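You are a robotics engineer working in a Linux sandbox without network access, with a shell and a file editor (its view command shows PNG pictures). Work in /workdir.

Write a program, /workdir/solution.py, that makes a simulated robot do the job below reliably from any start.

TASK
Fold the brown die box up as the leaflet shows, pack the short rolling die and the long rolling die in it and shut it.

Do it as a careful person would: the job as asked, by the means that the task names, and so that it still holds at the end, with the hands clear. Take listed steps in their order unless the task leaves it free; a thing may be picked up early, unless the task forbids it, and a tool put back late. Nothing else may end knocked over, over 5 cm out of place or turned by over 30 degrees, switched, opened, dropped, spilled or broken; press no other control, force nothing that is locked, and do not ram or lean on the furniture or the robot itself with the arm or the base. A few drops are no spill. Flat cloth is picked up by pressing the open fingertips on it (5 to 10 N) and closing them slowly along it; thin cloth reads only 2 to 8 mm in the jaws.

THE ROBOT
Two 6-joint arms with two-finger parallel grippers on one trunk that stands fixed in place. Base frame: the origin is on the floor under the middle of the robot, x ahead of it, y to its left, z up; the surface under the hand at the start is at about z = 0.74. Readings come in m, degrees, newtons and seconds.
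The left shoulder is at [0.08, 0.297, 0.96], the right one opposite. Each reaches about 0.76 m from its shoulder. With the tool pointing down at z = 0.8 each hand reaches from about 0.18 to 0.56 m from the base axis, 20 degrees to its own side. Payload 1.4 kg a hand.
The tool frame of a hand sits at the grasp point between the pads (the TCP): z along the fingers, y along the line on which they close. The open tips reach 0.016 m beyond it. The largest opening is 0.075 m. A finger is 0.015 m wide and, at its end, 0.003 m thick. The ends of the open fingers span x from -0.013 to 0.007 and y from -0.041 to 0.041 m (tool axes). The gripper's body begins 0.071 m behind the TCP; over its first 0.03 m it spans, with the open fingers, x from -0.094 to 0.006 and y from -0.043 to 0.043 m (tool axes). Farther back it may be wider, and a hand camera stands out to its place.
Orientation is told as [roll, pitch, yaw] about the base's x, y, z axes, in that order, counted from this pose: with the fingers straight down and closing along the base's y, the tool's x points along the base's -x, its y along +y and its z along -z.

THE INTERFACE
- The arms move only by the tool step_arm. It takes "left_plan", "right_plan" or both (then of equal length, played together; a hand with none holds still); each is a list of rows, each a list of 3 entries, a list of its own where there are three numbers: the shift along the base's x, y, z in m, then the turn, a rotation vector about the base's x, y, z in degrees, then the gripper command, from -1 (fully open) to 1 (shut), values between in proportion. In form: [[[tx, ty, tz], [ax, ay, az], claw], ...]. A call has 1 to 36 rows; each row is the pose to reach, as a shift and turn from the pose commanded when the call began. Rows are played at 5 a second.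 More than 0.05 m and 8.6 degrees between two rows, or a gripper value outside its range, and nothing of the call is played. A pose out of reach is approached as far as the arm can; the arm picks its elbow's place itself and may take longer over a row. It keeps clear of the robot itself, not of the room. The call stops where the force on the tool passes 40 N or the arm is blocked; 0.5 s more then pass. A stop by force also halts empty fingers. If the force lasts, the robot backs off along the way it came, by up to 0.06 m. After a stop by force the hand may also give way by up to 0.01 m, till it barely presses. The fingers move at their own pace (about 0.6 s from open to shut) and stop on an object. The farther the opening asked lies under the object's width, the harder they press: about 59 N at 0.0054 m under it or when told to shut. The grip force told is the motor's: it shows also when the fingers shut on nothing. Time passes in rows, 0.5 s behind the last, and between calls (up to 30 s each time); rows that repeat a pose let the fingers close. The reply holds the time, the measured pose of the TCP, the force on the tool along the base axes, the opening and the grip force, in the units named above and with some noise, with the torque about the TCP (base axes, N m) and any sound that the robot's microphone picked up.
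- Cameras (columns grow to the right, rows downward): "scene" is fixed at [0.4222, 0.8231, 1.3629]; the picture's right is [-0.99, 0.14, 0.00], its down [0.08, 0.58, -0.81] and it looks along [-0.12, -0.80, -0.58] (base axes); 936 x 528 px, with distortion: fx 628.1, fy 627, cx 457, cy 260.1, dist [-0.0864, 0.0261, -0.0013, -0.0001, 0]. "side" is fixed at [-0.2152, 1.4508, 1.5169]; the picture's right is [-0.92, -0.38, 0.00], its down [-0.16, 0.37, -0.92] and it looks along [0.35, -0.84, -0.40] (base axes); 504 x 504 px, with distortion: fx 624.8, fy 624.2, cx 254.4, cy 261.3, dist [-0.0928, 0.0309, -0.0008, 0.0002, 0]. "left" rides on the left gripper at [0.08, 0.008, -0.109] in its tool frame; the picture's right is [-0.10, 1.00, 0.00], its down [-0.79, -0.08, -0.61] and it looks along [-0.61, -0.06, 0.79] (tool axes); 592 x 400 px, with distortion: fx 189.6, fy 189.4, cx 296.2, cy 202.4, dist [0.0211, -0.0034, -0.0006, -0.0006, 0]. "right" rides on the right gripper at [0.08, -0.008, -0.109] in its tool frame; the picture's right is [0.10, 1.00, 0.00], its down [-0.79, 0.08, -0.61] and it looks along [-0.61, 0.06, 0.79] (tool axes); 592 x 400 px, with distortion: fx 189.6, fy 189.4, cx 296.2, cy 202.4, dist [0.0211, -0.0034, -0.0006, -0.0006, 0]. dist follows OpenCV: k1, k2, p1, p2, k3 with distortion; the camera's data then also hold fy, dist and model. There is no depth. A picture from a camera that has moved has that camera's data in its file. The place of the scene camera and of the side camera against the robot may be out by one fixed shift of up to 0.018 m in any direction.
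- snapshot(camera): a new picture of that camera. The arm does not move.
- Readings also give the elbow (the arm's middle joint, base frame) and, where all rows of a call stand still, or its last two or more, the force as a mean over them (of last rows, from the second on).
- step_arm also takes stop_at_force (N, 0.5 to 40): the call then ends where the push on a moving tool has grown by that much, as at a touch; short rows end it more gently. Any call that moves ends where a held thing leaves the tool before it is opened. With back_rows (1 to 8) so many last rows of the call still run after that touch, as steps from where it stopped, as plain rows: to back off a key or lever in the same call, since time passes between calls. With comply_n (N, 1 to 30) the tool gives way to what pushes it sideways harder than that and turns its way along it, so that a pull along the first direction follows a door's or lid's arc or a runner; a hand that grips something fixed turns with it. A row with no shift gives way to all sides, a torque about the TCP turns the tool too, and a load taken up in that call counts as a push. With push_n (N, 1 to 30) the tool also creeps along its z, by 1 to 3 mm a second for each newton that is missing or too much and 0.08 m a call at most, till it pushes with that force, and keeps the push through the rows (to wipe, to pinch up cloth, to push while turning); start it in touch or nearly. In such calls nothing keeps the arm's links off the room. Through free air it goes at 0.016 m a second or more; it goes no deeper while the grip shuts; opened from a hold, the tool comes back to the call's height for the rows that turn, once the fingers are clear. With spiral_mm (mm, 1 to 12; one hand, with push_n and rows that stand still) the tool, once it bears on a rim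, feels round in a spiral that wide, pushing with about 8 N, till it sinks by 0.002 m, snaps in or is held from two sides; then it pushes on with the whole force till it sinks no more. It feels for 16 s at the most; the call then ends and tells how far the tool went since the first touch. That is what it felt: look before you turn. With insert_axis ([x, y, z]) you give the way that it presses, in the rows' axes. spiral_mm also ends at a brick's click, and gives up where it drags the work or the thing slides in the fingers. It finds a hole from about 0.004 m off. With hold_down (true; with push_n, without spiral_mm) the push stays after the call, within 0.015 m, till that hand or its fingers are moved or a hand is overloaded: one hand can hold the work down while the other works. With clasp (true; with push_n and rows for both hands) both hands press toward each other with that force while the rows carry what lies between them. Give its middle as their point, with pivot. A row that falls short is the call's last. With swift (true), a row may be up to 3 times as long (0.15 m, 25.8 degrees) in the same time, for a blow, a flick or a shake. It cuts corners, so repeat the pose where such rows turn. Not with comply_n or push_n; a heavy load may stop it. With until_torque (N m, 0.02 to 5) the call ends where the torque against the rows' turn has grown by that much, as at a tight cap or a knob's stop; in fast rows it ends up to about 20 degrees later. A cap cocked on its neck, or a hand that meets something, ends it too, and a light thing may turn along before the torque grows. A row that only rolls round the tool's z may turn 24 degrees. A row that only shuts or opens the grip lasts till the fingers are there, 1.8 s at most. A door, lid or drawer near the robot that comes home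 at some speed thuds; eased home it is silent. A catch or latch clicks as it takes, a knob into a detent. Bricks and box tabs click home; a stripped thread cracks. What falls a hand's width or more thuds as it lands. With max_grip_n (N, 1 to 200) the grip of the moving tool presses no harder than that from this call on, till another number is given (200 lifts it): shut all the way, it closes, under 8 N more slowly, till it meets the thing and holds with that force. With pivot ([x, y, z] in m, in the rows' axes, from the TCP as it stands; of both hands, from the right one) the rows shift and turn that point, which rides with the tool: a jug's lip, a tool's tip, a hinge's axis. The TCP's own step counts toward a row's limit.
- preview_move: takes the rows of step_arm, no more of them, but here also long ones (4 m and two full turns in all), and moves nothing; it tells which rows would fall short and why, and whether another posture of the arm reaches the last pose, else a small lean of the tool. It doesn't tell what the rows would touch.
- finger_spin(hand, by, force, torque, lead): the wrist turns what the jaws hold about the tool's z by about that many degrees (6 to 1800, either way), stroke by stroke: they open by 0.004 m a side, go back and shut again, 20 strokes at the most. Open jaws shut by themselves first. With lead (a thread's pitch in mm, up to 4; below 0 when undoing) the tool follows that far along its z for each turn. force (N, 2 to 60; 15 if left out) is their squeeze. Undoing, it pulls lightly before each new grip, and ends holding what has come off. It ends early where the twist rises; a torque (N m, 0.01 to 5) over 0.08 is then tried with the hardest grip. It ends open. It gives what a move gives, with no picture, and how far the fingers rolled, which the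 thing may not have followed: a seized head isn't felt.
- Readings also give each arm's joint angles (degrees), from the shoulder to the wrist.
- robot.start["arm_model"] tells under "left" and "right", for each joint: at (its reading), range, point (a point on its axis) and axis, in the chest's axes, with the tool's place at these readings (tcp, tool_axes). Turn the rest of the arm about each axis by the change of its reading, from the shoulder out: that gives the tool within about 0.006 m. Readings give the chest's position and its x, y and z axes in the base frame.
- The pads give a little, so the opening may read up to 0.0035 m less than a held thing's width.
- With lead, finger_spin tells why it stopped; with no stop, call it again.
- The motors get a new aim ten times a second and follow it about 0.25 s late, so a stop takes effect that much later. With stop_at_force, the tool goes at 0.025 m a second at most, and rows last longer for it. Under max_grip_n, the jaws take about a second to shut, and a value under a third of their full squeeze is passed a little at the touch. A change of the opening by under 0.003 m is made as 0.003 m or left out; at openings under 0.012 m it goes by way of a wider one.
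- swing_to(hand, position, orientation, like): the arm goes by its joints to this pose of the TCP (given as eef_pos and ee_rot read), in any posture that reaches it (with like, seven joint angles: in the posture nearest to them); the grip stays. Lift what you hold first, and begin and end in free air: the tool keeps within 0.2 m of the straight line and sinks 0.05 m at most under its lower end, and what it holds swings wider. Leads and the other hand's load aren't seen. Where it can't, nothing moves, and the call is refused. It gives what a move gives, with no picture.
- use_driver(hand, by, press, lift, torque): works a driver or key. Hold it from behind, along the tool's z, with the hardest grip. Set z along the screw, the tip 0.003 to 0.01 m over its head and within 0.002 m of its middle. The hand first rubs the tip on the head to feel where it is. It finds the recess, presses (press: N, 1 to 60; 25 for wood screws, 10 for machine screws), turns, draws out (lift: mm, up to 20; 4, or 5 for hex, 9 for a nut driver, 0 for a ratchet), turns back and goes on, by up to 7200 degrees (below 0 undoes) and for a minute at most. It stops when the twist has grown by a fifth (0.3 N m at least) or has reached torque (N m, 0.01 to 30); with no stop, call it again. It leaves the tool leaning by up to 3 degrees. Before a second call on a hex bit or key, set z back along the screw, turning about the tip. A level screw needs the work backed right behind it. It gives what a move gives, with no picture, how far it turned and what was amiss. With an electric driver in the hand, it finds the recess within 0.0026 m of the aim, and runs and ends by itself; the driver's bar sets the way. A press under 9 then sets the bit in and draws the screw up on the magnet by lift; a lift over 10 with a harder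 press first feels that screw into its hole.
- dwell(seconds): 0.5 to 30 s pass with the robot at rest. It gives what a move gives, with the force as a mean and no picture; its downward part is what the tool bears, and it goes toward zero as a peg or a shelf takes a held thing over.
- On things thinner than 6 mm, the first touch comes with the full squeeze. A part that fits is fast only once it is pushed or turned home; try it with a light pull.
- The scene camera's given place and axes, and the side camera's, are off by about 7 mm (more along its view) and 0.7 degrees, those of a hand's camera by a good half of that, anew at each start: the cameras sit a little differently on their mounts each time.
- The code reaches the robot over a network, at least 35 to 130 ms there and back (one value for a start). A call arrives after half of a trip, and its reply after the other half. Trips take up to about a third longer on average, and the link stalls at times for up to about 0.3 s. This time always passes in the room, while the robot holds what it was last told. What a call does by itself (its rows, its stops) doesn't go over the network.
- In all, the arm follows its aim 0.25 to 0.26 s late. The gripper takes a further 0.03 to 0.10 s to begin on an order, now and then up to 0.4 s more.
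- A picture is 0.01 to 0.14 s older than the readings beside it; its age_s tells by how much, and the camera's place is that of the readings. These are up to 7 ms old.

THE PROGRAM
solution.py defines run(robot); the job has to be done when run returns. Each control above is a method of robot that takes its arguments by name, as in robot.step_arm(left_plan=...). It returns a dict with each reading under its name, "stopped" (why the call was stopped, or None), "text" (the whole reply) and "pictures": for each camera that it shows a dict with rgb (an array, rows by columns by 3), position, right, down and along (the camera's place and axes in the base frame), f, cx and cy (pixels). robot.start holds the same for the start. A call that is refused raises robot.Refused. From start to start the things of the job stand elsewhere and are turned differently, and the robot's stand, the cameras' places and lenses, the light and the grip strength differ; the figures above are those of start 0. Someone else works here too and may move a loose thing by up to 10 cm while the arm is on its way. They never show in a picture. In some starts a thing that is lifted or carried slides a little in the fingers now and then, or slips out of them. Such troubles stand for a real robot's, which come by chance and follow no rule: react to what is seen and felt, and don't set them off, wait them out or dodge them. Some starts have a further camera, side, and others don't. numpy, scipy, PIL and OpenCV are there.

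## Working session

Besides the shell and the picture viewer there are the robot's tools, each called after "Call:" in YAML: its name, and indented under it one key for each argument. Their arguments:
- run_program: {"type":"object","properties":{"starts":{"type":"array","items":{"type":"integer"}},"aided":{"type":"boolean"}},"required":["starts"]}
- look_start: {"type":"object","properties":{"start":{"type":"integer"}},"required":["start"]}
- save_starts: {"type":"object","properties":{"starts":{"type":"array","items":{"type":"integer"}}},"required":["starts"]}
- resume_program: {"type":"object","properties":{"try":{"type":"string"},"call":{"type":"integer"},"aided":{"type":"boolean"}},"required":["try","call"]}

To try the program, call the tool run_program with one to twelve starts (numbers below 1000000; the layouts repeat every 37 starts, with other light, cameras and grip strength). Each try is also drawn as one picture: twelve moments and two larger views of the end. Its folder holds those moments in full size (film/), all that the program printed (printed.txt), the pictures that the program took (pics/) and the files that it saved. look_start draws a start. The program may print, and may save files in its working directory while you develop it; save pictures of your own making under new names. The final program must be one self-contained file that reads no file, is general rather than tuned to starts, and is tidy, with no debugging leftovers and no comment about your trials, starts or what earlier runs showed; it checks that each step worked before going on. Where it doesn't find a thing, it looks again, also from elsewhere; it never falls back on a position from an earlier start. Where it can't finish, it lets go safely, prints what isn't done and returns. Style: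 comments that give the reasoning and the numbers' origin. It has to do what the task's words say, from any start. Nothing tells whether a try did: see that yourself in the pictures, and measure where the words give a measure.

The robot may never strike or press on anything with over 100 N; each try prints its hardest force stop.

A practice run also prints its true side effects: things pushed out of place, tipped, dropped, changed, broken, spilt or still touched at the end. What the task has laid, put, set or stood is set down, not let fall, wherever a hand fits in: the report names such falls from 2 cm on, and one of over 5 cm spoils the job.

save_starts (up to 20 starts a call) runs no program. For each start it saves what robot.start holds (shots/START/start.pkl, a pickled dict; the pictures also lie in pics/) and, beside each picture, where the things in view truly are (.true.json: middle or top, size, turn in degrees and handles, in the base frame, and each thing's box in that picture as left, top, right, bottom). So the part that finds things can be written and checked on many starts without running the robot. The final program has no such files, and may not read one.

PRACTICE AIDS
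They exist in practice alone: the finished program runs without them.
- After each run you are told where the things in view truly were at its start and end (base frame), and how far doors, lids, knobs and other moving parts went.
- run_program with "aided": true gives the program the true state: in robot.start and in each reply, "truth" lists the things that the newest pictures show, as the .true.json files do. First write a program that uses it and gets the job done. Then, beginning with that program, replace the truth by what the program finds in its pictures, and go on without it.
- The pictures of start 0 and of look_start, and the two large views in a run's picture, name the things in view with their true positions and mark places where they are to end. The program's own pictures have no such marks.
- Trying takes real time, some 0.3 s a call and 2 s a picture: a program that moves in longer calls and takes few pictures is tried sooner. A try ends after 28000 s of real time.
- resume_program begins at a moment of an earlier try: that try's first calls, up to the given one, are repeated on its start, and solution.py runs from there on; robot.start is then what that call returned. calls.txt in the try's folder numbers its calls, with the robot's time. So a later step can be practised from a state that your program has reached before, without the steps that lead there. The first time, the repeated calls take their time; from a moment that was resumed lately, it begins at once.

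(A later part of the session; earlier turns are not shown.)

```bash
cd /workdir && ls && ls src runs 2>/dev/null; wc -l src/*
```

```text
cam.py
dry.py
fit0.py
geo.py
last.sh
lib.py
lib0.py
lib1.py
mk.py
mont.py
old
pics
runs
shots
solution.py
src
start0
tips.py
top.py
v
runs:
003_start22
004_start0
005_start22
006_start22
007_start22
008_start22
009_start22
010_start22
011_start22
012_start22
013_start22
014_start22
015_start22
016_start22
017_start22
018_start22
019_start22
020_start1
020_start15
020_start22
020_start26
021_start22
021_start26
022_start22
023_start22

src:
10_base.py
20_shapes.py
30_sight.py
40_eyes.py
dev.py
e5.py
e6.py
e7.py
e8.py
e9.py
ops.py
  295 src/10_base.py
   90 src/20_shapes.py
  205 src/30_sight.py
   74 src/40_eyes.py
   67 src/dev.py
    5 src/e5.py
   25 src/e6.py
   10 src/e7.py
    7 src/e8.py
    8 src/e9.py
  118 src/ops.py
  904 total
```

```bash
cd /workdir && cat src/10_base.py src/20_shapes.py
```

```text
import copy
from collections import namedtuple

import cv2
import numpy as np
from scipy.ndimage import map_coordinates
from scipy.optimize import least_squares
from scipy.spatial.transform import Rotation

TABLE = 740.0
SIDE = {"left": 1, "right": -1}


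class Trouble(Exception):
    """A step did not work."""


# ------------------------------------------------------------------ geometry

def sin(a):
    return np.sin(np.radians(a))


def cos(a):
    return np.cos(np.radians(a))


def heading(v):
    return np.degrees(np.arctan2(v[1], v[0]))


def wrap(a):
    return (a + 180) % 360 - 180


def vec(*a):
    return np.array(a, float)


def turn(rotvec):
    return Rotation.from_rotvec(rotvec, degrees=True).as_matrix()


def rot(axis, a):
    c, s = cos(a), sin(a)
    return np.array({"x": [[1, 0, 0], [0, c, -s], [0, s, c]],
                     "y": [[c, 0, s], [0, 1, 0], [-s, 0, c]],
                     "z": [[c, -s, 0], [s, c, 0], [0, 0, 1]]}[axis])


def rotvec(R):
    return Rotation.from_matrix(R).as_rotvec(degrees=True)


def rpy(roll=0, pitch=0, yaw=0):
    """Tool axes for the robot's roll, pitch and yaw (all zero: fingers down)."""
    return rot("z", yaw) @ rot("y", pitch) @ rot("x", roll) @ np.diag([-1.0, 1, -1])


# An aim for one hand: the point midway between the fingertips, the tool axes,
# the opening, and the force that the fingers are to exert there.
Aim = namedtuple("Aim", "p R gap force")
TIP = vec(-3, 0, 16)    # that point in the tool frame
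OPEN = 75.0


class Pose:
    """An origin and axes in the room."""

    def __init__(self, p, R):
        self.p, self.R = p, R

    def world(self, local):
        return self.p + np.asarray(local, float) @ self.R.T

    def local(self, world):
        return (world - self.p) @ self.R

    def at(self, point, R=np.eye(3)):
        return Pose(self.world(point), self.R @ R)

    def aim(self, point, R, gap=0.0, finger=0, force=(0, 0, 0)):
        """Put the middle (finger 0) or the pad's end of one finger (+1, -1) at a local point."""
        R = self.R @ R
        return Aim(self.world(point) - R[:, 1] * finger * max(gap, 0) / 2, R, gap, self.R @ force)


class Frame(Pose):
    """A place and heading on the table; z counts from the table top."""

    def __init__(self, x, y, yaw):
        super().__init__(vec(x, y, TABLE), rot("z", yaw))
        self.yaw = yaw

    def sub(self, u, v, yaw):
        return Frame(*self.world((u, v, 0))[:2], self.yaw + yaw)


def between(a, b, t):
    return Aim(a.p + t * (b.p - a.p), turn(t * rotvec(b.R @ a.R.T)) @ a.R,
               a.gap + t * (b.gap - a.gap), a.force + t * (b.force - a.force))


# ---------------------------------------------------------------------- arms

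# Link lengths as robot.start["arm_model"] gives them.
BASE, SHOULDER, UPPER, FORE, WRIST = vec(60, 300, 960), 20, 264, vec(245, 0, 60), 74
HAND = vec(44, 0, 166.3)    # TCP from the wrist centre, tool axes
LIMITS = np.array([[-150, -88, 16, -88, -88, -118], [150, 118, 175, 88, 88, 118]], float)
# Joint stiffness (N m / rad) and the lag that friction leaves (degrees), from
# comparing commands with readings.
STIFFNESS = vec(80, 80, 80, 10, 10, 10)
LAG = vec(0.4, 0.95, 0.65, 0.7, 0.6, 0.45)
# What lies behind the motors, from comparing readings with pictures of the blank: play in degrees,
# flex as a share of the motors' own give, and the wrist's sag under the hand's weight.
PLAY, FLEX = 0.09, 0.13


def sag(q):
    return vec(0, 0, 0, 0.75 * sin(q[1] + q[2] + q[3]), 0, 0)


def chain(side, q):
    """Points on the six joint axes, the axes, the TCP and the tool axes."""
    p, A = BASE * [1, side, 1], np.eye(3)
    points, axes = [], []
    links = vec(0, 0, 0), vec(SHOULDER, 0, 0), vec(0, 0, UPPER), FORE, vec(WRIST, 0, 0), vec(0, 0, 0)
    for link, axis, angle in zip(links, "zyyyzx", q - vec(0, 0, 90, 0, 0, 0)):
        p = p + A @ link
        points.append(p)
        axes.append(A[:, "xyz".index(axis)])
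        A = A @ rot(axis, angle)
    R = A @ rot("y", 90)
    return np.array(points), np.array(axes), p + R @ HAND, R


def joints(side, tcp, R):
    """Joint angles for a pose, elbow up; None where the arm does not get there."""
    x, z = R[:, 0], R[:, 2]
    w = tcp - R @ HAND - BASE * [1, side, 1]
    q1 = heading(w)
    out, across = rot("z", q1)[:, :2].T
    d = vec(z @ out, z[2])
    q5 = heading((np.hypot(*d), z @ across))
    d /= np.hypot(*d)
    r, h = vec(w @ out - SHOULDER, w[2]) - WRIST * d
    fore = np.linalg.norm(FORE)
    c = (r * r + h * h - UPPER ** 2 - fore ** 2) / (2 * UPPER * fore)
    if abs(c) > 1:
        return None
    bend = np.degrees(np.arccos(c))
    q2 = heading((h, r)) - heading((UPPER + fore * c, fore * sin(bend)))
    q3 = bend + heading(FORE[::2])
    q4 = wrap(90 - heading(d) - q2 - q3)
    x0 = np.cross(across, d[0] * out + vec(0, 0, d[1]))
    return vec(q1, q2, q3, q4, q5, heading((x0 @ x, np.cross(x0, x) @ z)))


class Arm:
    """One arm, with what is known of the gap between its readings and the truth."""

    def __init__(self, name, start):
        self.name, self.side = name, SIDE[name]
        self.zero = np.zeros(6)     # true joint angles less the read ones
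        self.shift = np.zeros(3)    # of the whole arm
        self.nudge = np.zeros(3)    # what the last close look added to that shift
        self.restart(start)
        # The camera on the hand as it is told, in tool axes; the fingertips' error in its picture; its skew.
        picture = Picture(start["pictures"][name])
        self.mount = (picture.p - self.tcp) @ self.R, self.R.T @ picture.C
        self.tip_errors, self.skew = [], np.zeros(3)

    def restart(self, reading):
        """Take the measured pose for the commanded one, as the robot does at the start and after a stop."""
        self.read(reading)
        self.command = self.tcp, self.R
        self.q_aim, self.drift, self.give = self.q, np.zeros(6), np.zeros(6)
        self.aim = self.where()

    def read(self, reading):
        self.tcp = 1000 * np.array(reading[self.name + "_eef_pos"])
        self.R = rpy(*reading[self.name + "_ee_rot"])
        self.gap = 1000 * reading[self.name + "_finger_gap"]
        self.force = np.array(reading[self.name + "_wrist_force"])
        self.q = joints(self.side, self.tcp, self.R)

    def forward(self, q):
        _, _, p, R = chain(self.side, q + self.zero + sag(q))
        return p + self.shift + self.nudge + R @ TIP, R

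    def settled(self, q):
        """Read joint angles, less the play and the flex that the motors do not see."""
        return q - PLAY * self.drift - FLEX * self.give

    def where(self):
        return Aim(*self.forward(self.settled(self.q)), min(self.gap, OPEN), np.zeros(3))

    def camera(self, q):
        p, R = self.forward(q)
        R = R @ turn(self.skew)
        error = np.median(self.tip_errors, axis=0) if self.tip_errors else 0
        return p + R @ (self.mount[0] + error - TIP), R @ self.mount[1]

    def inverse(self, aim, margin=0):
        q = joints(self.side, aim.p - self.shift - self.nudge - aim.R @ TIP, aim.R)
        if q is None:
            return None
        q = q - self.zero - sag(q)
        return q if (q > LIMITS[0] + margin).all() and (q < LIMITS[1] - margin).all() else None

    def lead(self, aim):
        """The pose to command: each joint is led by its friction and by the give under the wanted force."""
        q = self.inverse(aim)
        self.drift = np.clip(self.drift + (q - self.q_aim) / 0.12, -1, 1)
        self.q_aim, self.aim = q, aim
        points, axes, _, _ = chain(self.side, q + self.zero)
        self.give = np.degrees(np.cross(axes, aim.p - self.shift - points) @ aim.force / 1000 / STIFFNESS)
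        p, R = chain(self.side, q + self.drift * (LAG + PLAY) + (1 + FLEX) * self.give)[2:]
        return Aim(p, R, aim.gap, aim.force)

    def path(self, aims, step):
        """Rows along straight lines through the aims, at most `step` mm apart."""
        rows, a = [], self.aim
        for b in aims:
            n = max(np.linalg.norm(b.p - a.p) / step, np.linalg.norm(rotvec(b.R @ a.R.T)) / min(7, step),
                    np.linalg.norm(b.force - a.force) / 2, abs(b.gap - a.gap) / (3 * step), 1)
            n = int(np.ceil(n - 0.01))
            rows += [between(a, b, (i + 1) / n) for i in range(n)]
            a = b
        return rows

    def route(self, goal, height):
        """Rows to the goal: straight up to `height`, across joint by joint, so always in reach, and straight down."""
        ends = [a._replace(p=vec(*a.p[:2], max(a.p[2], TABLE + height)), force=np.zeros(3)) for a in (self.aim, goal)]
        ends = [high if self.inverse(high) is not None else low for high, low in zip(ends, (self.aim, goal))]
        q0, q1 = self.inverse(ends[0], -5), self.inverse(ends[1])
        if q0 is None or q1 is None:
            raise Trouble("the %s hand does not reach %s" % (self.name, goal.p.round()))
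        n = int(max(np.linalg.norm(ends[1].p - ends[0].p) / 35, np.linalg.norm(q1 - q0) / 7)) + 1
        aims = [ends[0]]
        for t in np.arange(1, n + 1) / n:
            aim = Aim(*self.forward(q0 + t * (q1 - q0)), goal.gap, np.zeros(3))
            high = aim._replace(p=vec(*aim.p[:2], max(aim.p[2], min(end.p[2] for end in ends))))
            aims.append(high if self.inverse(high) is not None else aim)
        return self.path([a for a in aims if self.inverse(a) is not None] + [goal], 40)


class Robot:
    """The two arms behind the robot's calls."""

    def __init__(self, link):
        self.link = link
        self.left, self.right = Arm("left", link.start), Arm("right", link.start)
        self.arms = self.left, self.right

    def read(self, reply):
        for arm in self.arms:
            arm.read(reply)

    def play(self, rows, **options):
        """Play the rows of one arm or of both; the shorter list rests on its last row."""
        for arm, aims in rows.items():
            for aim in aims:
                if arm.inverse(aim) is None:
                    raise Trouble("the %s hand does not reach %s" % (arm.name, aim.p.round()))
        steps = [[Aim(*arm.command, arm.aim.gap, arm.aim.force) for arm in rows]]
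        for i in range(max(map(len, rows.values()))):
            pairs = list(zip(steps[-1], [arm.lead(aims[min(i, len(aims) - 1)]) for arm, aims in rows.items()]))
            # A row may be 50 mm and 8.6 degrees long.
            n = 1 + int(max(max(np.linalg.norm(b.p - a.p) / 49, np.linalg.norm(rotvec(b.R @ a.R.T)) / 8.5)
                            for a, b in pairs))
            steps += [[between(a, b, (k + 1) / n) for a, b in pairs] for k in range(n)]
        for first in range(1, len(steps), 36):
            plans = {}
            for arm, poses in zip(rows, zip(*steps[first:first + 36])):
                p0, R0 = arm.command
                plans[arm.name + "_plan"] = [[((p - p0) / 1000).tolist(), rotvec(R @ R0.T).tolist(),
                                              float(np.clip(1 - 2 * gap / OPEN, -1, 1))] for p, R, gap, _ in poses]
                arm.command = poses[-1][:2]
            reply = self.link.step_arm(**plans, **options)
            self.read(reply)
            short = [str(reply[key]) for key in reply if "out of reach" in key]
            if reply["stopped"] or short:
                raise Trouble(reply["stopped"] or short[0])

    def move(self, *moves, step=25, **options):
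        """moves: (arm, aim, aim, ...) for one arm or for both."""
        self.play({arm: arm.path(aims, step) for arm, *aims in moves}, **options)

    def travel(self, *moves, height=90):
        """moves: (arm, goal) for one arm or for both."""
        self.play({arm: arm.route(goal, height) for arm, goal in moves})

    def wait(self, seconds):
        self.read(self.link.dwell(seconds=seconds))
# -------------------------------------------------------------------- shapes

# The blank, measured flat: u runs from the middle of the base toward the lid,
# v to the left of that. The card is 3 mm thick and folds about its mid-plane.
CARD = 3.0
HALF_U, HALF_V = 56.5, 76.5     # the base, from its middle to its creases
WALL = 53.2                     # height of the walls, and half the length of a side
Panel = namedtuple("Panel", "parent crease way outlines")


def both_halves(*points):
    return list(points) + [(u, -v) for u, v in points]


def panels():
    """Each panel: what it hangs on, a point of its crease, the way it points when flat, convex outlines."""
    tabs = [[(u, s * v) for u in (-160, -168.5) for v in (26.5, 57.5)] for s in (1, -1)]
    wing = (114.5, 72), (118.6, 86.8), (130, 98.3), (145, 108.7), (163, 117.8), (186, 117.8), (204, 72)
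    ear = (53.2, 79.5), (111.7, 79.5), (111.7, 118.4), (92, 127.7), (53.2, 127.8)
    table = {
        "base": Panel(None, None, None, [both_halves((-HALF_U, HALF_V), (HALF_U, HALF_V))]),
        "front": Panel("base", (-HALF_U, 0), (-1, 0), [both_halves((-HALF_U, 78), (-109.7, 78))]),
        "top": Panel("front", (-109.7, 0), (-1, 0), [both_halves((-109.7, 74.5), (-116.5, 74.5))]),
        "inner": Panel("top", (-116.5, 0), (-1, 0), [both_halves((-116.5, 74.5), (-165.6, 70.8))] + tabs),
        "back": Panel("base", (HALF_U, 0), (1, 0), [both_halves((HALF_U, 76), (109.7, 76))]),
        "lid": Panel("back", (109.7, 0), (1, 0), [both_halves((109.7, 72), (212.5, 72))]),
        "flap": Panel("lid", (212.5, 0), (1, 0), [both_halves((212.5, 68.5), (256, 56.8))])}
    for name, s in SIDE.items():
        table[name + " side"] = Panel("base", (0, s * HALF_V), (0, s),
                                      [[(u, s * v) for u in (-WALL, WALL) for v in (HALF_V, HALF_V + WALL)]])
        table[name + " wing"] = Panel("lid", (0, s * 72), (0, s), [[(u, s * v) for u, v in wing]])
        for end, e in ("front", -1), ("back", 1):
            table["%s %s ear" % (name, end)] = Panel(name + " side", (e * WALL, 0), (e, 0),
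                                                     [[(e * u, s * v) for u, v in ear]])
    return table


PANELS = panels()


class Thing:
    """Something that stands on the table; `state` holds x, y, yaw and whatever else shapes it."""

    def __init__(self, **state):
        self.state = state

    @property
    def frame(self):
        return Frame(self.state["x"], self.state["y"], self.state["yaw"])

    def but(self, changes):
        other = copy.copy(self)
        other.state = {**self.state, **changes}
        return other


class Box(Thing):
    """The blank in any state of folding: its state also holds each crease's angle (0: flat)."""

    def __init__(self, x, y, yaw):
        super().__init__(x=x, y=y, yaw=yaw, **{name: 0.0 for name in PANELS if name != "base"})

    def poses(self):
        """For each panel the turn and shift that take its flat (u, v, 0) into the room."""
        frame = self.frame
        poses = {"base": (frame.R, frame.world((0, 0, CARD / 2)))}
        for name, panel in list(PANELS.items())[1:]:
            R, t = poses[panel.parent]
            du, dv = panel.way
            folded = R @ (rot("x", dv * self.state[name]) if dv else rot("y", -du * self.state[name]))
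            poses[name] = folded, t + (R - folded) @ vec(*panel.crease, 0)
        return poses

    SLABS = [(name, np.array([(u, v, w) for u, v in outline for w in (-CARD / 2, CARD / 2)]))
             for name, panel in PANELS.items() for outline in panel.outlines]

    def solids(self):
        poses = self.poses()
        return [corners @ poses[name][0].T + poses[name][1] for name, corners in self.SLABS]


class Die(Thing):
    WIDTH, HEIGHT = 28.0, 16.0

    def __init__(self, x, y, yaw, length):
        super().__init__(x=x, y=y, yaw=yaw, length=length, z=0.0)

    def solids(self):
        return [self.frame.world([(u * self.state["length"] / 2, v * self.WIDTH / 2, self.state["z"] + w)
                                  for u in (-1, 1) for v in (-1, 1) for w in (0, self.HEIGHT)])]
```

```bash
cd /workdir && cat src/ops.py src/e9.py src/dev.py mk.py dry.py last.sh
```

```text
WORLD=Frame(0,0,0)
def up(a,h): return a._replace(p=a.p+[0,0,h],force=np.zeros(3))
def park(arm,gap=OPEN): return WORLD.aim((280,370*arm.side,200),rpy(0,0,20*arm.side),gap)
def aligned(box): return box.sub(0,0,-90*round(box.yaw/90))
def press(F,x,y,lean,N=22,side=0): return F.aim((x,y,3),rpy(lean),0,0,(0,side,-N))
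def hand_side(box,W): return 'left' if cos(box.state['yaw'])*W.side>0 else 'right'
class Job(Robot):
    def __init__(s,link):
        super().__init__(link); s.eyes=Eyes(s); s.box=None; s.dies={}
    def tag(s,t): s.link.tag=t
    def other(s,W): return s.left if W is s.right else s.right
    def put(s,**k): s.box=s.box.but(k)
    def survey(s,views):
        """views: dx,dy from blank's middle (y toward own side), height, roll, pitch, yaw"""
        E=s.eyes; E.places.append(vec(*(s.box.state[k] for k in('x','y','yaw')))); mid=s.box.frame.world((40,0,0)); prev=None
        for W in s.arms:
            O=s.other(W)
            for i,(dx,dy,h,roll,pitch,yaw) in enumerate(views):
                p=vec(min(mid[0]+dx,440),max(mid[1]*W.side+dy,-60)*W.side,h)
                for t in np.linspace(0,1,11):
                    a=WORLD.aim(p+t*(vec(330,200*W.side,h)-p),rpy(roll*W.side,pitch,yaw*W.side),OPEN)
                    if W.inverse(a,8) is not None: break
                else: log('no view',i); continue
                if i==0: s.travel((O,park(O)),height=120)
                s.travel((W,a))
                if not s.link.dry:
                    ok=E.sight(E.take(W),s.box)
                    if not ok: log('unseen')
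            if W is s.right and not s.link.dry: E.sight(E.take(),s.box)
        if not s.link.dry:
            t=time.time(); s.box=E.calibrate(); s.link.compare('cal %.1fs'%(time.time()-t),None,s.box)
            for a in s.arms: log('  ',a.zero,a.shift,a.skew,len(a.tip_errors)); a.aim=Aim(*a.forward(a.q_aim),a.aim.gap,a.aim.force)
    def look(s,*arms,moved=6,bent=(),scene=False):
        if s.link.dry: return
        P=[s.eyes.take(a) for a in arms]+([s.eyes.take()] if scene else []); told=[(p.p,p.C) for p in P]
        if moved>10: s.box=search(P,s.box,s.box.state['yaw']+np.arange(-12,13,3),40)
        spread={k:(2 if abs(v)>3 else .7) for k,v in s.box.state.items()}; spread.update(x=moved,y=moved,yaw=moved/3,**{k:10 for k in bent})
        F=fit(P,s.box,spread,(1.5,.25),(14,10,6,4,2,2)); s.box=F.thing
        for p,t in zip(P,told):
            if p.arm: p.arm.nudge=displacement(t,(p.p,p.C))[:3]; p.arm.aim=p.arm.aim._replace(p=p.arm.aim.p+p.arm.nudge)
        s.link.compare('look',F,s.box)
    def carry_die(s,W,die,x,y):
        yaw=(die.yaw-20*W.side+90)%180-90+20*W.side; a=WORLD.aim((*die.p[:2],5),rpy(0,0,yaw),60); g=WORLD.aim((x,y,5),rpy(),0)
        s.travel((W,up(a,50))); s.move((W,a,a._replace(gap=0),a._replace(gap=0)),step=12)
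        s.travel((W,up(g,25)),height=60); s.tag('die'); s.move((W,g,g._replace(gap=45),up(g,60)._replace(gap=45)),step=8)
    def drag(s,goal):
        box=s.box.frame; d=wrap(goal.yaw-box.yaw); rows={}
        def at(arm,t):
            f=Frame(*(box.p+t*(goal.p-box.p))[:2],box.yaw+t*d); a=-box.yaw-d/2
            return f.world(rot('z',a)@[0,95*arm.side,3])
        for arm in s.arms:
            R=rpy(-10*arm.side); pts=[at(arm,t) for t in np.linspace(0,1,12)]
            g=np.gradient(pts,axis=0); g/=np.linalg.norm(g,axis=1)[:,None]
            rows[arm]=[Aim(p,R,0,8*(.35*e-[0,0,1])) for p,e in zip(pts,g)]
        s.travel(*[(a,up(r[0],40)) for a,r in rows.items()])
        s.tag('drag'); s.move(*[(a,up(r[0],0),r[0]._replace(force=vec(0,0,-8)),*r,r[-1]._replace(force=vec(0,0,-8)),up(r[-1],0),up(r[-1],40)) for a,r in rows.items()],step=8)
        s.put(x=goal.p[0],y=goal.p[1],yaw=goal.yaw)
    def prise(s,W,H,F,hinge,length,radial,lift,angle,x=0):
        k=W.side; R=rpy(-12*k); hold=H.aim
        at=lambda out,w,f=(0,0),gap=OPEN: F.aim((x,k*(hinge+out),w),R,gap,k,(0,k*f[0],f[1]))
        s.move((W,at(length+11,20)))
        s.tag('slide'); s.move((W,at(length+11,0),at(length+11,0,(-1,-4)),at(length-1,0,(-3.5,-3)),at(length-1,0,(-radial,-2))),(H,hold._replace(force=hold.force+F.R@[0,k*radial/2,0])),step=4)
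        r=length-1; arc=[]
        for a in np.linspace(0,angle,17)[1:]:
            t=lift*min(1,a*r/1000); n=radial*np.interp(a,[30,60],[1,.6]); q=r-(r>60)*min(4,a/6); arc.append(at(q*cos(a),q*sin(a),(-n*cos(a)-t*sin(a),-n*sin(a)+t*cos(a))))
        s.tag('prise'); s.move((W,*arc),step=8); s.wait(3)
        h=r*sin(angle*.7)
        s.tag('off'); s.move((W,at(r*cos(angle*.7),h,(-2,0)),at(length+12,h),at(length+16,h+5,gap=0)),(H,hold),step=6)
    def side(s,W):
        H=s.other(W); k=W.side; F=aligned(s.box.frame); name=hand_side(s.box,W)+' side'
        s.travel((H,up(press(F,0,-30*k,25*k),80)),(W,F.aim((0,k*142,80),rpy(-12*k),OPEN,k)))
        s.look(W,H,bent=[hand_side(s.box,H)+' side']); F=aligned(s.box.frame); hold=press(F,0,-30*k,25*k)
        s.tag('hold'); s.move((H,up(hold,10),up(hold,0),hold),step=12)
        s.prise(W,H,F,76.5,53.2,9,4,46)
        def at(a,tilt,t=0,r=43): return F.aim((0,k*(76.5+r*cos(a)+4*sin(a)),1.5+r*sin(a)-2*cos(a)),rpy(-tilt*k),0,0,(0,-k*t*sin(a),t*cos(a)))
        s.tag('fold'); s.move((W,at(5,40,0,66),at(5,40),*[at(a,np.interp(a,[30,90],[40,22]),np.interp(a,[10,40],[0,3.5])) for a in np.linspace(10,157,22)]),step=6)
        s.wait(8)
        s.tag('back'); s.move((W,*[at(a,22,np.interp(a,[90,140],[0,3])) for a in np.linspace(145,70,8)],up(at(60,22,0,55),40)),step=8)
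        s.tag('up'); s.move((H,up(hold,0),up(hold,80)),step=15); s.box=s.box.but({name:91})
    def swivel(s,goal):
        box=s.box.frame; d=wrap(goal.yaw-box.yaw); W=s.right if d>0 else s.left; O=s.other(W); k=W.side
        at=lambda f,w,gap: f.aim((-10,k*81,w),rpy(-5*k,-25),gap)
        s.travel((W,at(aligned(box),100,40)),(O,park(O))); s.look(W,bent=['left side','right side'],scene=True)
        box=s.box.frame; F=aligned(box); d=wrap(goal.yaw-box.yaw); G=goal.sub(0,0,F.yaw-box.yaw)
        fr=lambda t: Frame(*(F.p+t*(G.p-F.p))[:2],F.yaw+t*d)
        s.tag('swivel'); s.move((W,at(F,28,40),at(F,28,0),at(F,28,0),*[at(fr(t),29,0) for t in np.linspace(0,1,20)],at(G,28,30),at(G,28,30),at(G,90,30)),step=12)
        s.put(x=goal.p[0],y=goal.p[1],yaw=goal.yaw)
    def ear_frame(s,k,far):
        """origin at the foot of the ear's crease, z along it"""
        a=s.box.state['right side' if far>0 else 'left side']
        return s.box.frame.sub(0,0,-90).at((far*HALF_V,k*WALL,1.5),rot('y',far*(90-a)))
    def ear(s,W,far,end=152,hold=6):
        k=W.side; R=rpy(0,-40,-90*k); r=36; f=-k*far; E=s.ear_frame(k,far)
        def at(a,t=0,w=28):
            n=vec(far*cos(a),k*sin(a),0); e=vec(-far*sin(a),k*cos(a),0)
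            p=r*e+1.5*n+[far*np.interp(a,[70,110],[6,0]),k*5.4,w]
            gap=np.interp(a,[95,125],[50,1.5-far*p[0]])
            return E.aim(p,R,gap,f,-t*n*[np.interp(a,[95,125],[1,0]),1,0])
        s.travel((W,at(-22,0,75)),height=75)
        s.tag('ear'); s.move((W,at(-22),*[at(a,np.interp(a,[0,20],[0,2])) for a in np.linspace(-15,end,20)]),step=6)
        s.wait(hold)
        s.tag('e-back'); s.move((W,*[at(a) for a in np.linspace(end-10,65,8)],at(60,0,75)),step=8)
        s.box=s.box.but({'%s %s ear'%('right' if far>0 else 'left','front' if k<0 else 'back'):90})
    def front(s):
        W,H=s.right,s.left; F=s.box.frame.sub(0,0,-90); x=-15
        s.travel((W,F.aim((x,-177,60),rpy(12),OPEN,-1)),height=80)
        s.prise(W,H,F,HALF_U,109,5,2.2,40,x)
        def lift(a,t=0,r=97):
            gap=np.interp(a,[30,70],[0,50]); n=vec(0,sin(a),cos(a))
            return F.aim(vec(x,-HALF_U-r*cos(a),1.5+r*sin(a))-n*vec(0,4.5,2),rpy(np.interp(a,[20,80],[40,28])),gap,1,t*n)
        def roll(b,r=37):
            n=vec(0,cos(b),-sin(b)); p=vec(x,-HALF_U+6.8*sin(b/2)+r*sin(b),54.7+6.8*cos(b/2)+r*cos(b))-1.5*n-[0,np.interp(b,[60,120],[3,0]),0]
            tilt=np.interp(b,[100,170],[28,0]); gap=np.interp(b,[50,85],[50,(p[1]+58.5)/cos(tilt)])
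            return F.aim(p,rpy(tilt),gap,1,(0,np.interp(b,[0,30,90,150,180],[3,5.5,3,3,0]),-5.5*sin(b)))
        s.tag('lift'); s.move((W,lift(2,0,125),lift(2),*[lift(a,np.interp(a,[8,25],[0,2.3])) for a in np.linspace(6,88,18)]),step=10)
        for b0 in(0,60,120): s.tag('roll'); s.move((W,*[roll(b) for b in np.linspace(b0,b0+60,9)]),step=6)
        s.tag('lock'); a=W.aim._replace(gap=0); s.move((W,a,a,a)); s.wait(2)
        s.put(front=90,top=90,inner=90,**{'left side':90,'right side':90})
def go(L,j):
    j.side(j.left); j.side(j.right); j.swivel(Frame(390,0,90))
    W,H=j.right,j.left; F=j.box.frame.sub(0,0,-90)
    j.travel((W,F.aim((0,-90,120),rpy(0,-30,90),OPEN)),(H,up(press(F,-20,60,-25),110)))
    j.look(W,H,bent=['left side','right side']); F=j.box.frame.sub(0,0,-90); hold=press(F,-20,25,-25)
    j.move((H,up(hold,70))); j.tag('hold'); j.move((H,up(hold,10),up(hold,0),hold),step=12)
    j.ear(W,1); j.ear(W,-1)
    j.front(); L.snapshot(camera='scene'); L.snapshot(camera='right')
# ---- development layer
import pickle,sys,re,time
LOG=open('log.txt','w')
def log(*a): print(*[np.round(x,1).tolist() if isinstance(x,(np.ndarray,float)) else x for x in a],file=LOG,flush=True)
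SH={'left side':'Ls','right side':'Rs','left front ear':'Lf','right front ear':'Rf','left back ear':'Lb','right back ear':'Rb','front wall':'F','wall top':'T','inner wall':'I','back wall':'B','lid':'Lid','left lid wing':'Lw','right lid wing':'Rw','lid flap':'Fl'}
MINE={k.replace('lid ','').replace(' wall','').replace('wall ',''):v for k,v in SH.items()}
def dump(job):
    return pickle.dumps(dict(arms=[{**a.__dict__,'aim':tuple(a.aim)} for a in job.arms],scene=job.eyes.scene,box=job.box and job.box.state,
        extra={k:(v.state if isinstance(v,Die) else v) for k,v in job.__dict__.items() if k.startswith('m_')},dies={k:d.state for k,d in job.dies.items()}))
class Link:
    """logs every call"""
    def __init__(s,r): s.r=r; s.start=r.start; s.n=0; s.th={}; s.job=None; s.tag=''; s.prev={}; s.note(r.start); s.Refused=r.Refused; s.out=open('rec.pkl','wb'); s.dry=type(r).__name__=='Fake'; s.last=None
    def note(s,r):
        for t in r.get('truth',[]): s.th[t['name']]=t
        s.fresh={t['name'] for t in r.get('truth',[])}
    def ang(s,k): return s.th['brown die box '+{v:k for k,v in SH.items()}[k]]['now']
    def box(s):
        b=s.th['brown die box']; return Box(b['centre'][0]*1000,b['centre'][1]*1000,b['yaw']+90).but({m:s.ang(v) for m,v in MINE.items() if 'brown die box '+{v:k for k,v in SH.items()}[v] in s.th})
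    def state(s,full=False):
        if 'brown die box' not in s.th: return ''
        b=s.th['brown die box']; now={v:round(s.ang(v)) for k,v in SH.items() if 'brown die box '+k in s.th}
        now['@']='%d,%d,%d d%d t%d'%(*np.round(np.array(b['centre'])*1000-[0,0,741]),wrap(b['yaw']+90),b['tilt'])
        for k in('short','long'):
            d=s.th.get(k+' rolling die')
            if d: now[k]='%d,%d,%d y%d'%(*np.round(np.array(d['centre'])*1000-[0,0,748]),d['yaw'])
        o=' '.join('%s=%s'%kv for kv in now.items() if full or kv[1]!=s.prev.get(kv[0],0)); s.prev=now; return o
    def compare(s,what,F,B):
        o=''
        if 'brown die box' in s.th:
            T=s.box().state; o=' '.join('%s%+.0f'%(MINE.get(k,k),wrap(B.state[k]-T[k])) for k in B.state if abs(wrap(B.state[k]-T[k]))>1.5)
        else: o=' '.join('%s=%.0f'%(MINE.get(k,k),v) for k,v in B.state.items() if abs(v)>3)
        log('  ',what,'%d %.2f'%(F.points,F.share) if F else '','err',o,*[a.name[0]+str(a.nudge.round(1).tolist()) for a in s.job.arms if a.nudge.any()])
    def flush(s):
        if s.last: s.last['job']=dump(s.job); pickle.dump(s.last,s.out); s.out.flush(); s.last=None
    def __getattr__(s,name):
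        def call(**k):
            s.flush()
            r=getattr(s.r,name)(**k); s.n+=1; s.note(r); b=s.job
            e=dict(n=s.n,name=name,tag=s.tag,th=dict(s.th),fresh=s.fresh,r={k:v for k,v in r.items() if k not in('pictures','text','truth')})
            if name=='snapshot': e['cam']=k['camera']; e['pic']={**r['pictures'][k['camera']],'rgb':None}
            elif name!='preview_move':
                b.read(r); o=[]
                for a in b.arms:
                    if a.name+'_plan' in k: o.append('%s%d,%d,%d'%(a.name[0],*np.round(a.where().p-a.aim.p))+(' g%.0f'%a.gap if 1<a.gap<72 and abs(a.gap-a.aim.gap)>1.5 else ''))
                x=[l[:110] for l in r['text'].split('\n') if l and not re.match('(left|right)(_| joints)|chest|t:|truth|stops so',l)]
                log(s.n,s.tag or '.',*o,s.state(),*x); s.tag=''
            s.last=e
            return r
        return call
def setup(robot):
    L=Link(robot)
    if STATE: L.start={**robot.start,'pictures':pickle.loads(STATE)[3]}
    for p in L.start['pictures'].values(): p.setdefault('rgb',np.zeros((9,9,3)))
    j=L.job=Job(L)
    if STATE:
        L.n,th,d,_=pickle.loads(STATE); L.th={**th,**L.th}; d=pickle.loads(d)
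        for a,e in zip(j.arms,d['arms']): a.__dict__.update(e); a.aim=Aim(*a.aim)
        j.eyes.scene=d['scene']; j.box=Box(0,0,0).but(d['box']); j.__dict__.update(d['extra']); j.dies={k:Die(0,0,0,0).but(v) for k,v in d['dies'].items()}
    else: pickle.dump({c:{k:v for k,v in p.items() if k!='rgb'} for c,p in robot.start['pictures'].items()},open('cams.pkl','wb'))
    return L,j
_play=Robot.play
def play(s,rows,**k): s.link.flush(); _play(s,rows,**k)
Robot.play=play
def run(robot):
    L,j=setup(robot)
    try: go(L,j)
    finally: L.flush()
import sys,pickle,glob,re,os
def recs(r):
    d=sorted(glob.glob('/workdir/runs/%s*'%(r if '_' in r else '%03d_'%int(r))))[0]; f=open(d+'/rec.pkl','rb'); o=[]
    try:
        while 1: o.append(pickle.load(f))
    except EOFError: return d,o
if __name__=='__main__':
    st=None
    if len(sys.argv)>2:
        d,rec=recs(sys.argv[2])
        r=rec[-1] if len(sys.argv)<4 else [r for r in rec if r['n']==int(sys.argv[3])][0]
        cams=pickle.load(open(glob.glob('runs/*_start'+d.split('start')[1]+'/cams.pkl')[0],'rb'))
        st=pickle.dumps((r['n'],r['th'],r['job'],cams)); print(d,r['n'],r['tag'],r['name'])
    open('solution.py','w').write('STATE=%r\n'%st+''.join(open(f).read()+'\n\n' for f in sorted(glob.glob('src/[0-9]*.py'))+['src/ops.py','src/dev.py',sys.argv[1]]))
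"""dry run of solution.py on an ideal robot: reach, row limits, arm-to-arm clearance"""
import numpy as np,pickle,os,sys,copy
from geo import truth
src=open('solution.py').read(); th0=truth(22); st0=pickle.load(open('shots/22/start.pkl','rb'))
os.makedirs('/tmp/dry',exist_ok=True); os.chdir('/tmp/dry')
G={'__name__':'sol'}; exec(compile(src,'solution.py','exec'),G)
from scipy.spatial.transform import Rotation as Ro
def seg(a,b,r,n): return [(*(np.array(a)+t*(np.array(b)-a)),r) for t in np.linspace(0,1,n)]
def hand(gap):
    s=seg([-44,0,-166],[-44,0,-110],33,4)+seg([80,0,-109],[80,0,-109],22,1)+seg([0,0,-140],[70,0,-115],8,5)
    for x in (-79,-55,-33,-9): s+=seg([x,-30,-86],[x,30,-86],17,4)
    for f in (-1,1):
        for d,x0,t in ((3,-9,3),(12,-17,5),(25,-28,7),(38,-38,10),(50,-49,14),(65,-65,19)): s+=seg([2-t/4,f*(gap+t)/2,16-d],[x0,f*(gap+t)/2,16-d],t/2+1,2+d//10)
    return np.array(s)
def spheres(side,p,R,gap):
    q=G['joints'](side,p,R); pts=G['chain'](side,q)[0]; h=hand(gap); h[:,:3]=h[:,:3]@R.T+p
    return np.vstack([h,seg(pts[1],pts[2],38,8),seg(pts[2],pts[3],35,9),seg(pts[3],pts[4],36,4)]),q
class Fake:
    class Refused(Exception): pass
    def __init__(s):
        s.th=copy.deepcopy(th0); s.t=0; s.c={h:[np.array(st0[h+'_eef_pos'])*1000,G['rpy'](*st0[h+'_ee_rot']),75] for h in('left','right')}
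        if G['STATE']:
            n,s.th,arms,_=pickle.loads(G['STATE'])
            for d in pickle.loads(arms)['arms']: s.c[d['name']]=[*d['command'],max(d['aim'][2],0)]
        s.start=s.reply()
    def setbox(s,f): s.th['brown die box']={**s.th['brown die box'],'centre':[f.p[0]/1000,f.p[1]/1000,.741],'yaw':f.yaw-90}
    def reply(s,text=''):
        r=dict(stopped=None,text=text,truth=list(s.th.values()),pictures=st0['pictures'],t=s.t)
        for h,(p,R,g) in s.c.items():
            r[h+'_eef_pos']=p/1000; r[h+'_ee_rot']=Ro.from_matrix(R@np.diag([-1.,1,-1])).as_euler('xyz',degrees=True); r[h+'_finger_gap']=g/1000; r[h+'_wrist_force']=np.zeros(3); r[h+'_gripper_force']=0
        return r
    def step_arm(s,**k):
        c0=dict(s.c); plans={h:k[h+'_plan'] for h in s.c if h+'_plan' in k}; cl=1e9; mg=1e9; low=1e9
        for i in range(len(list(plans.values())[0])):
            for h,pl in plans.items():
                t,a,g=pl[i]; n=[c0[h][0]+np.array(t)*1000,G['turn'](a)@c0[h][1],37.5*(1-g)]
                if np.linalg.norm(n[0]-s.c[h][0])>50 or np.linalg.norm(G['rotvec'](n[1]@s.c[h][1].T))>8.6: print('ROW TOO LONG',i,h,np.linalg.norm(n[0]-s.c[h][0]),np.linalg.norm(G['rotvec'](n[1]@s.c[h][1].T)))
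                s.c[h]=n
            (A,qa),(B,qb)=spheres(1,*s.c['left']),spheres(-1,*s.c['right'])
            cl=min(cl,(np.linalg.norm(A[:,None,:3]-B[None,:,:3],axis=2)-A[:,None,3]-B[None,:,3]).min())
            for h,q in(('left',qa),('right',qb)):
                if h in plans: mg=min(mg,(q-G['LIMITS'][0]).min(),(G['LIMITS'][1]-q).min())
        s.t+=.2*(i+1)+.6; return s.reply('clear %d margin %d T%d'%(cl,mg,s.t))
    def dwell(s,seconds): s.t+=seconds; return s.reply()
    def snapshot(s,camera): return s.reply()
try: G['run'](Fake())
finally:
    import re; l='- -'
    for l in open('log.txt'):
        m=re.search(r'clear (-?\d+) margin (-?\d+)',l)
        if m and(len(sys.argv)>1 or int(m[1])<25 or int(m[2])<8): print(' '.join(l.split()[:2]),l[m.start():].strip())
    print('last:',l.split()[:2],l.split()[-1])
R=$(ls -d runs/*$2* | tail -1); echo $R; tail -${1:-200} $R/log.txt | grep -v '^[0-9]* \. [-lr0-9, ]*$'; grep -A40 Traceback $R/printed.txt | tail -3
```

```bash
cd /workdir && python3 mk.py src/e9.py 021_start22 48 && python3 dry.py
```

```text
/workdir/runs/021_start22 48  step_arm
63 slide clear 21 margin 55 T54
64 prise clear 16 margin 54 T58
last: ['96', '.'] .
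```

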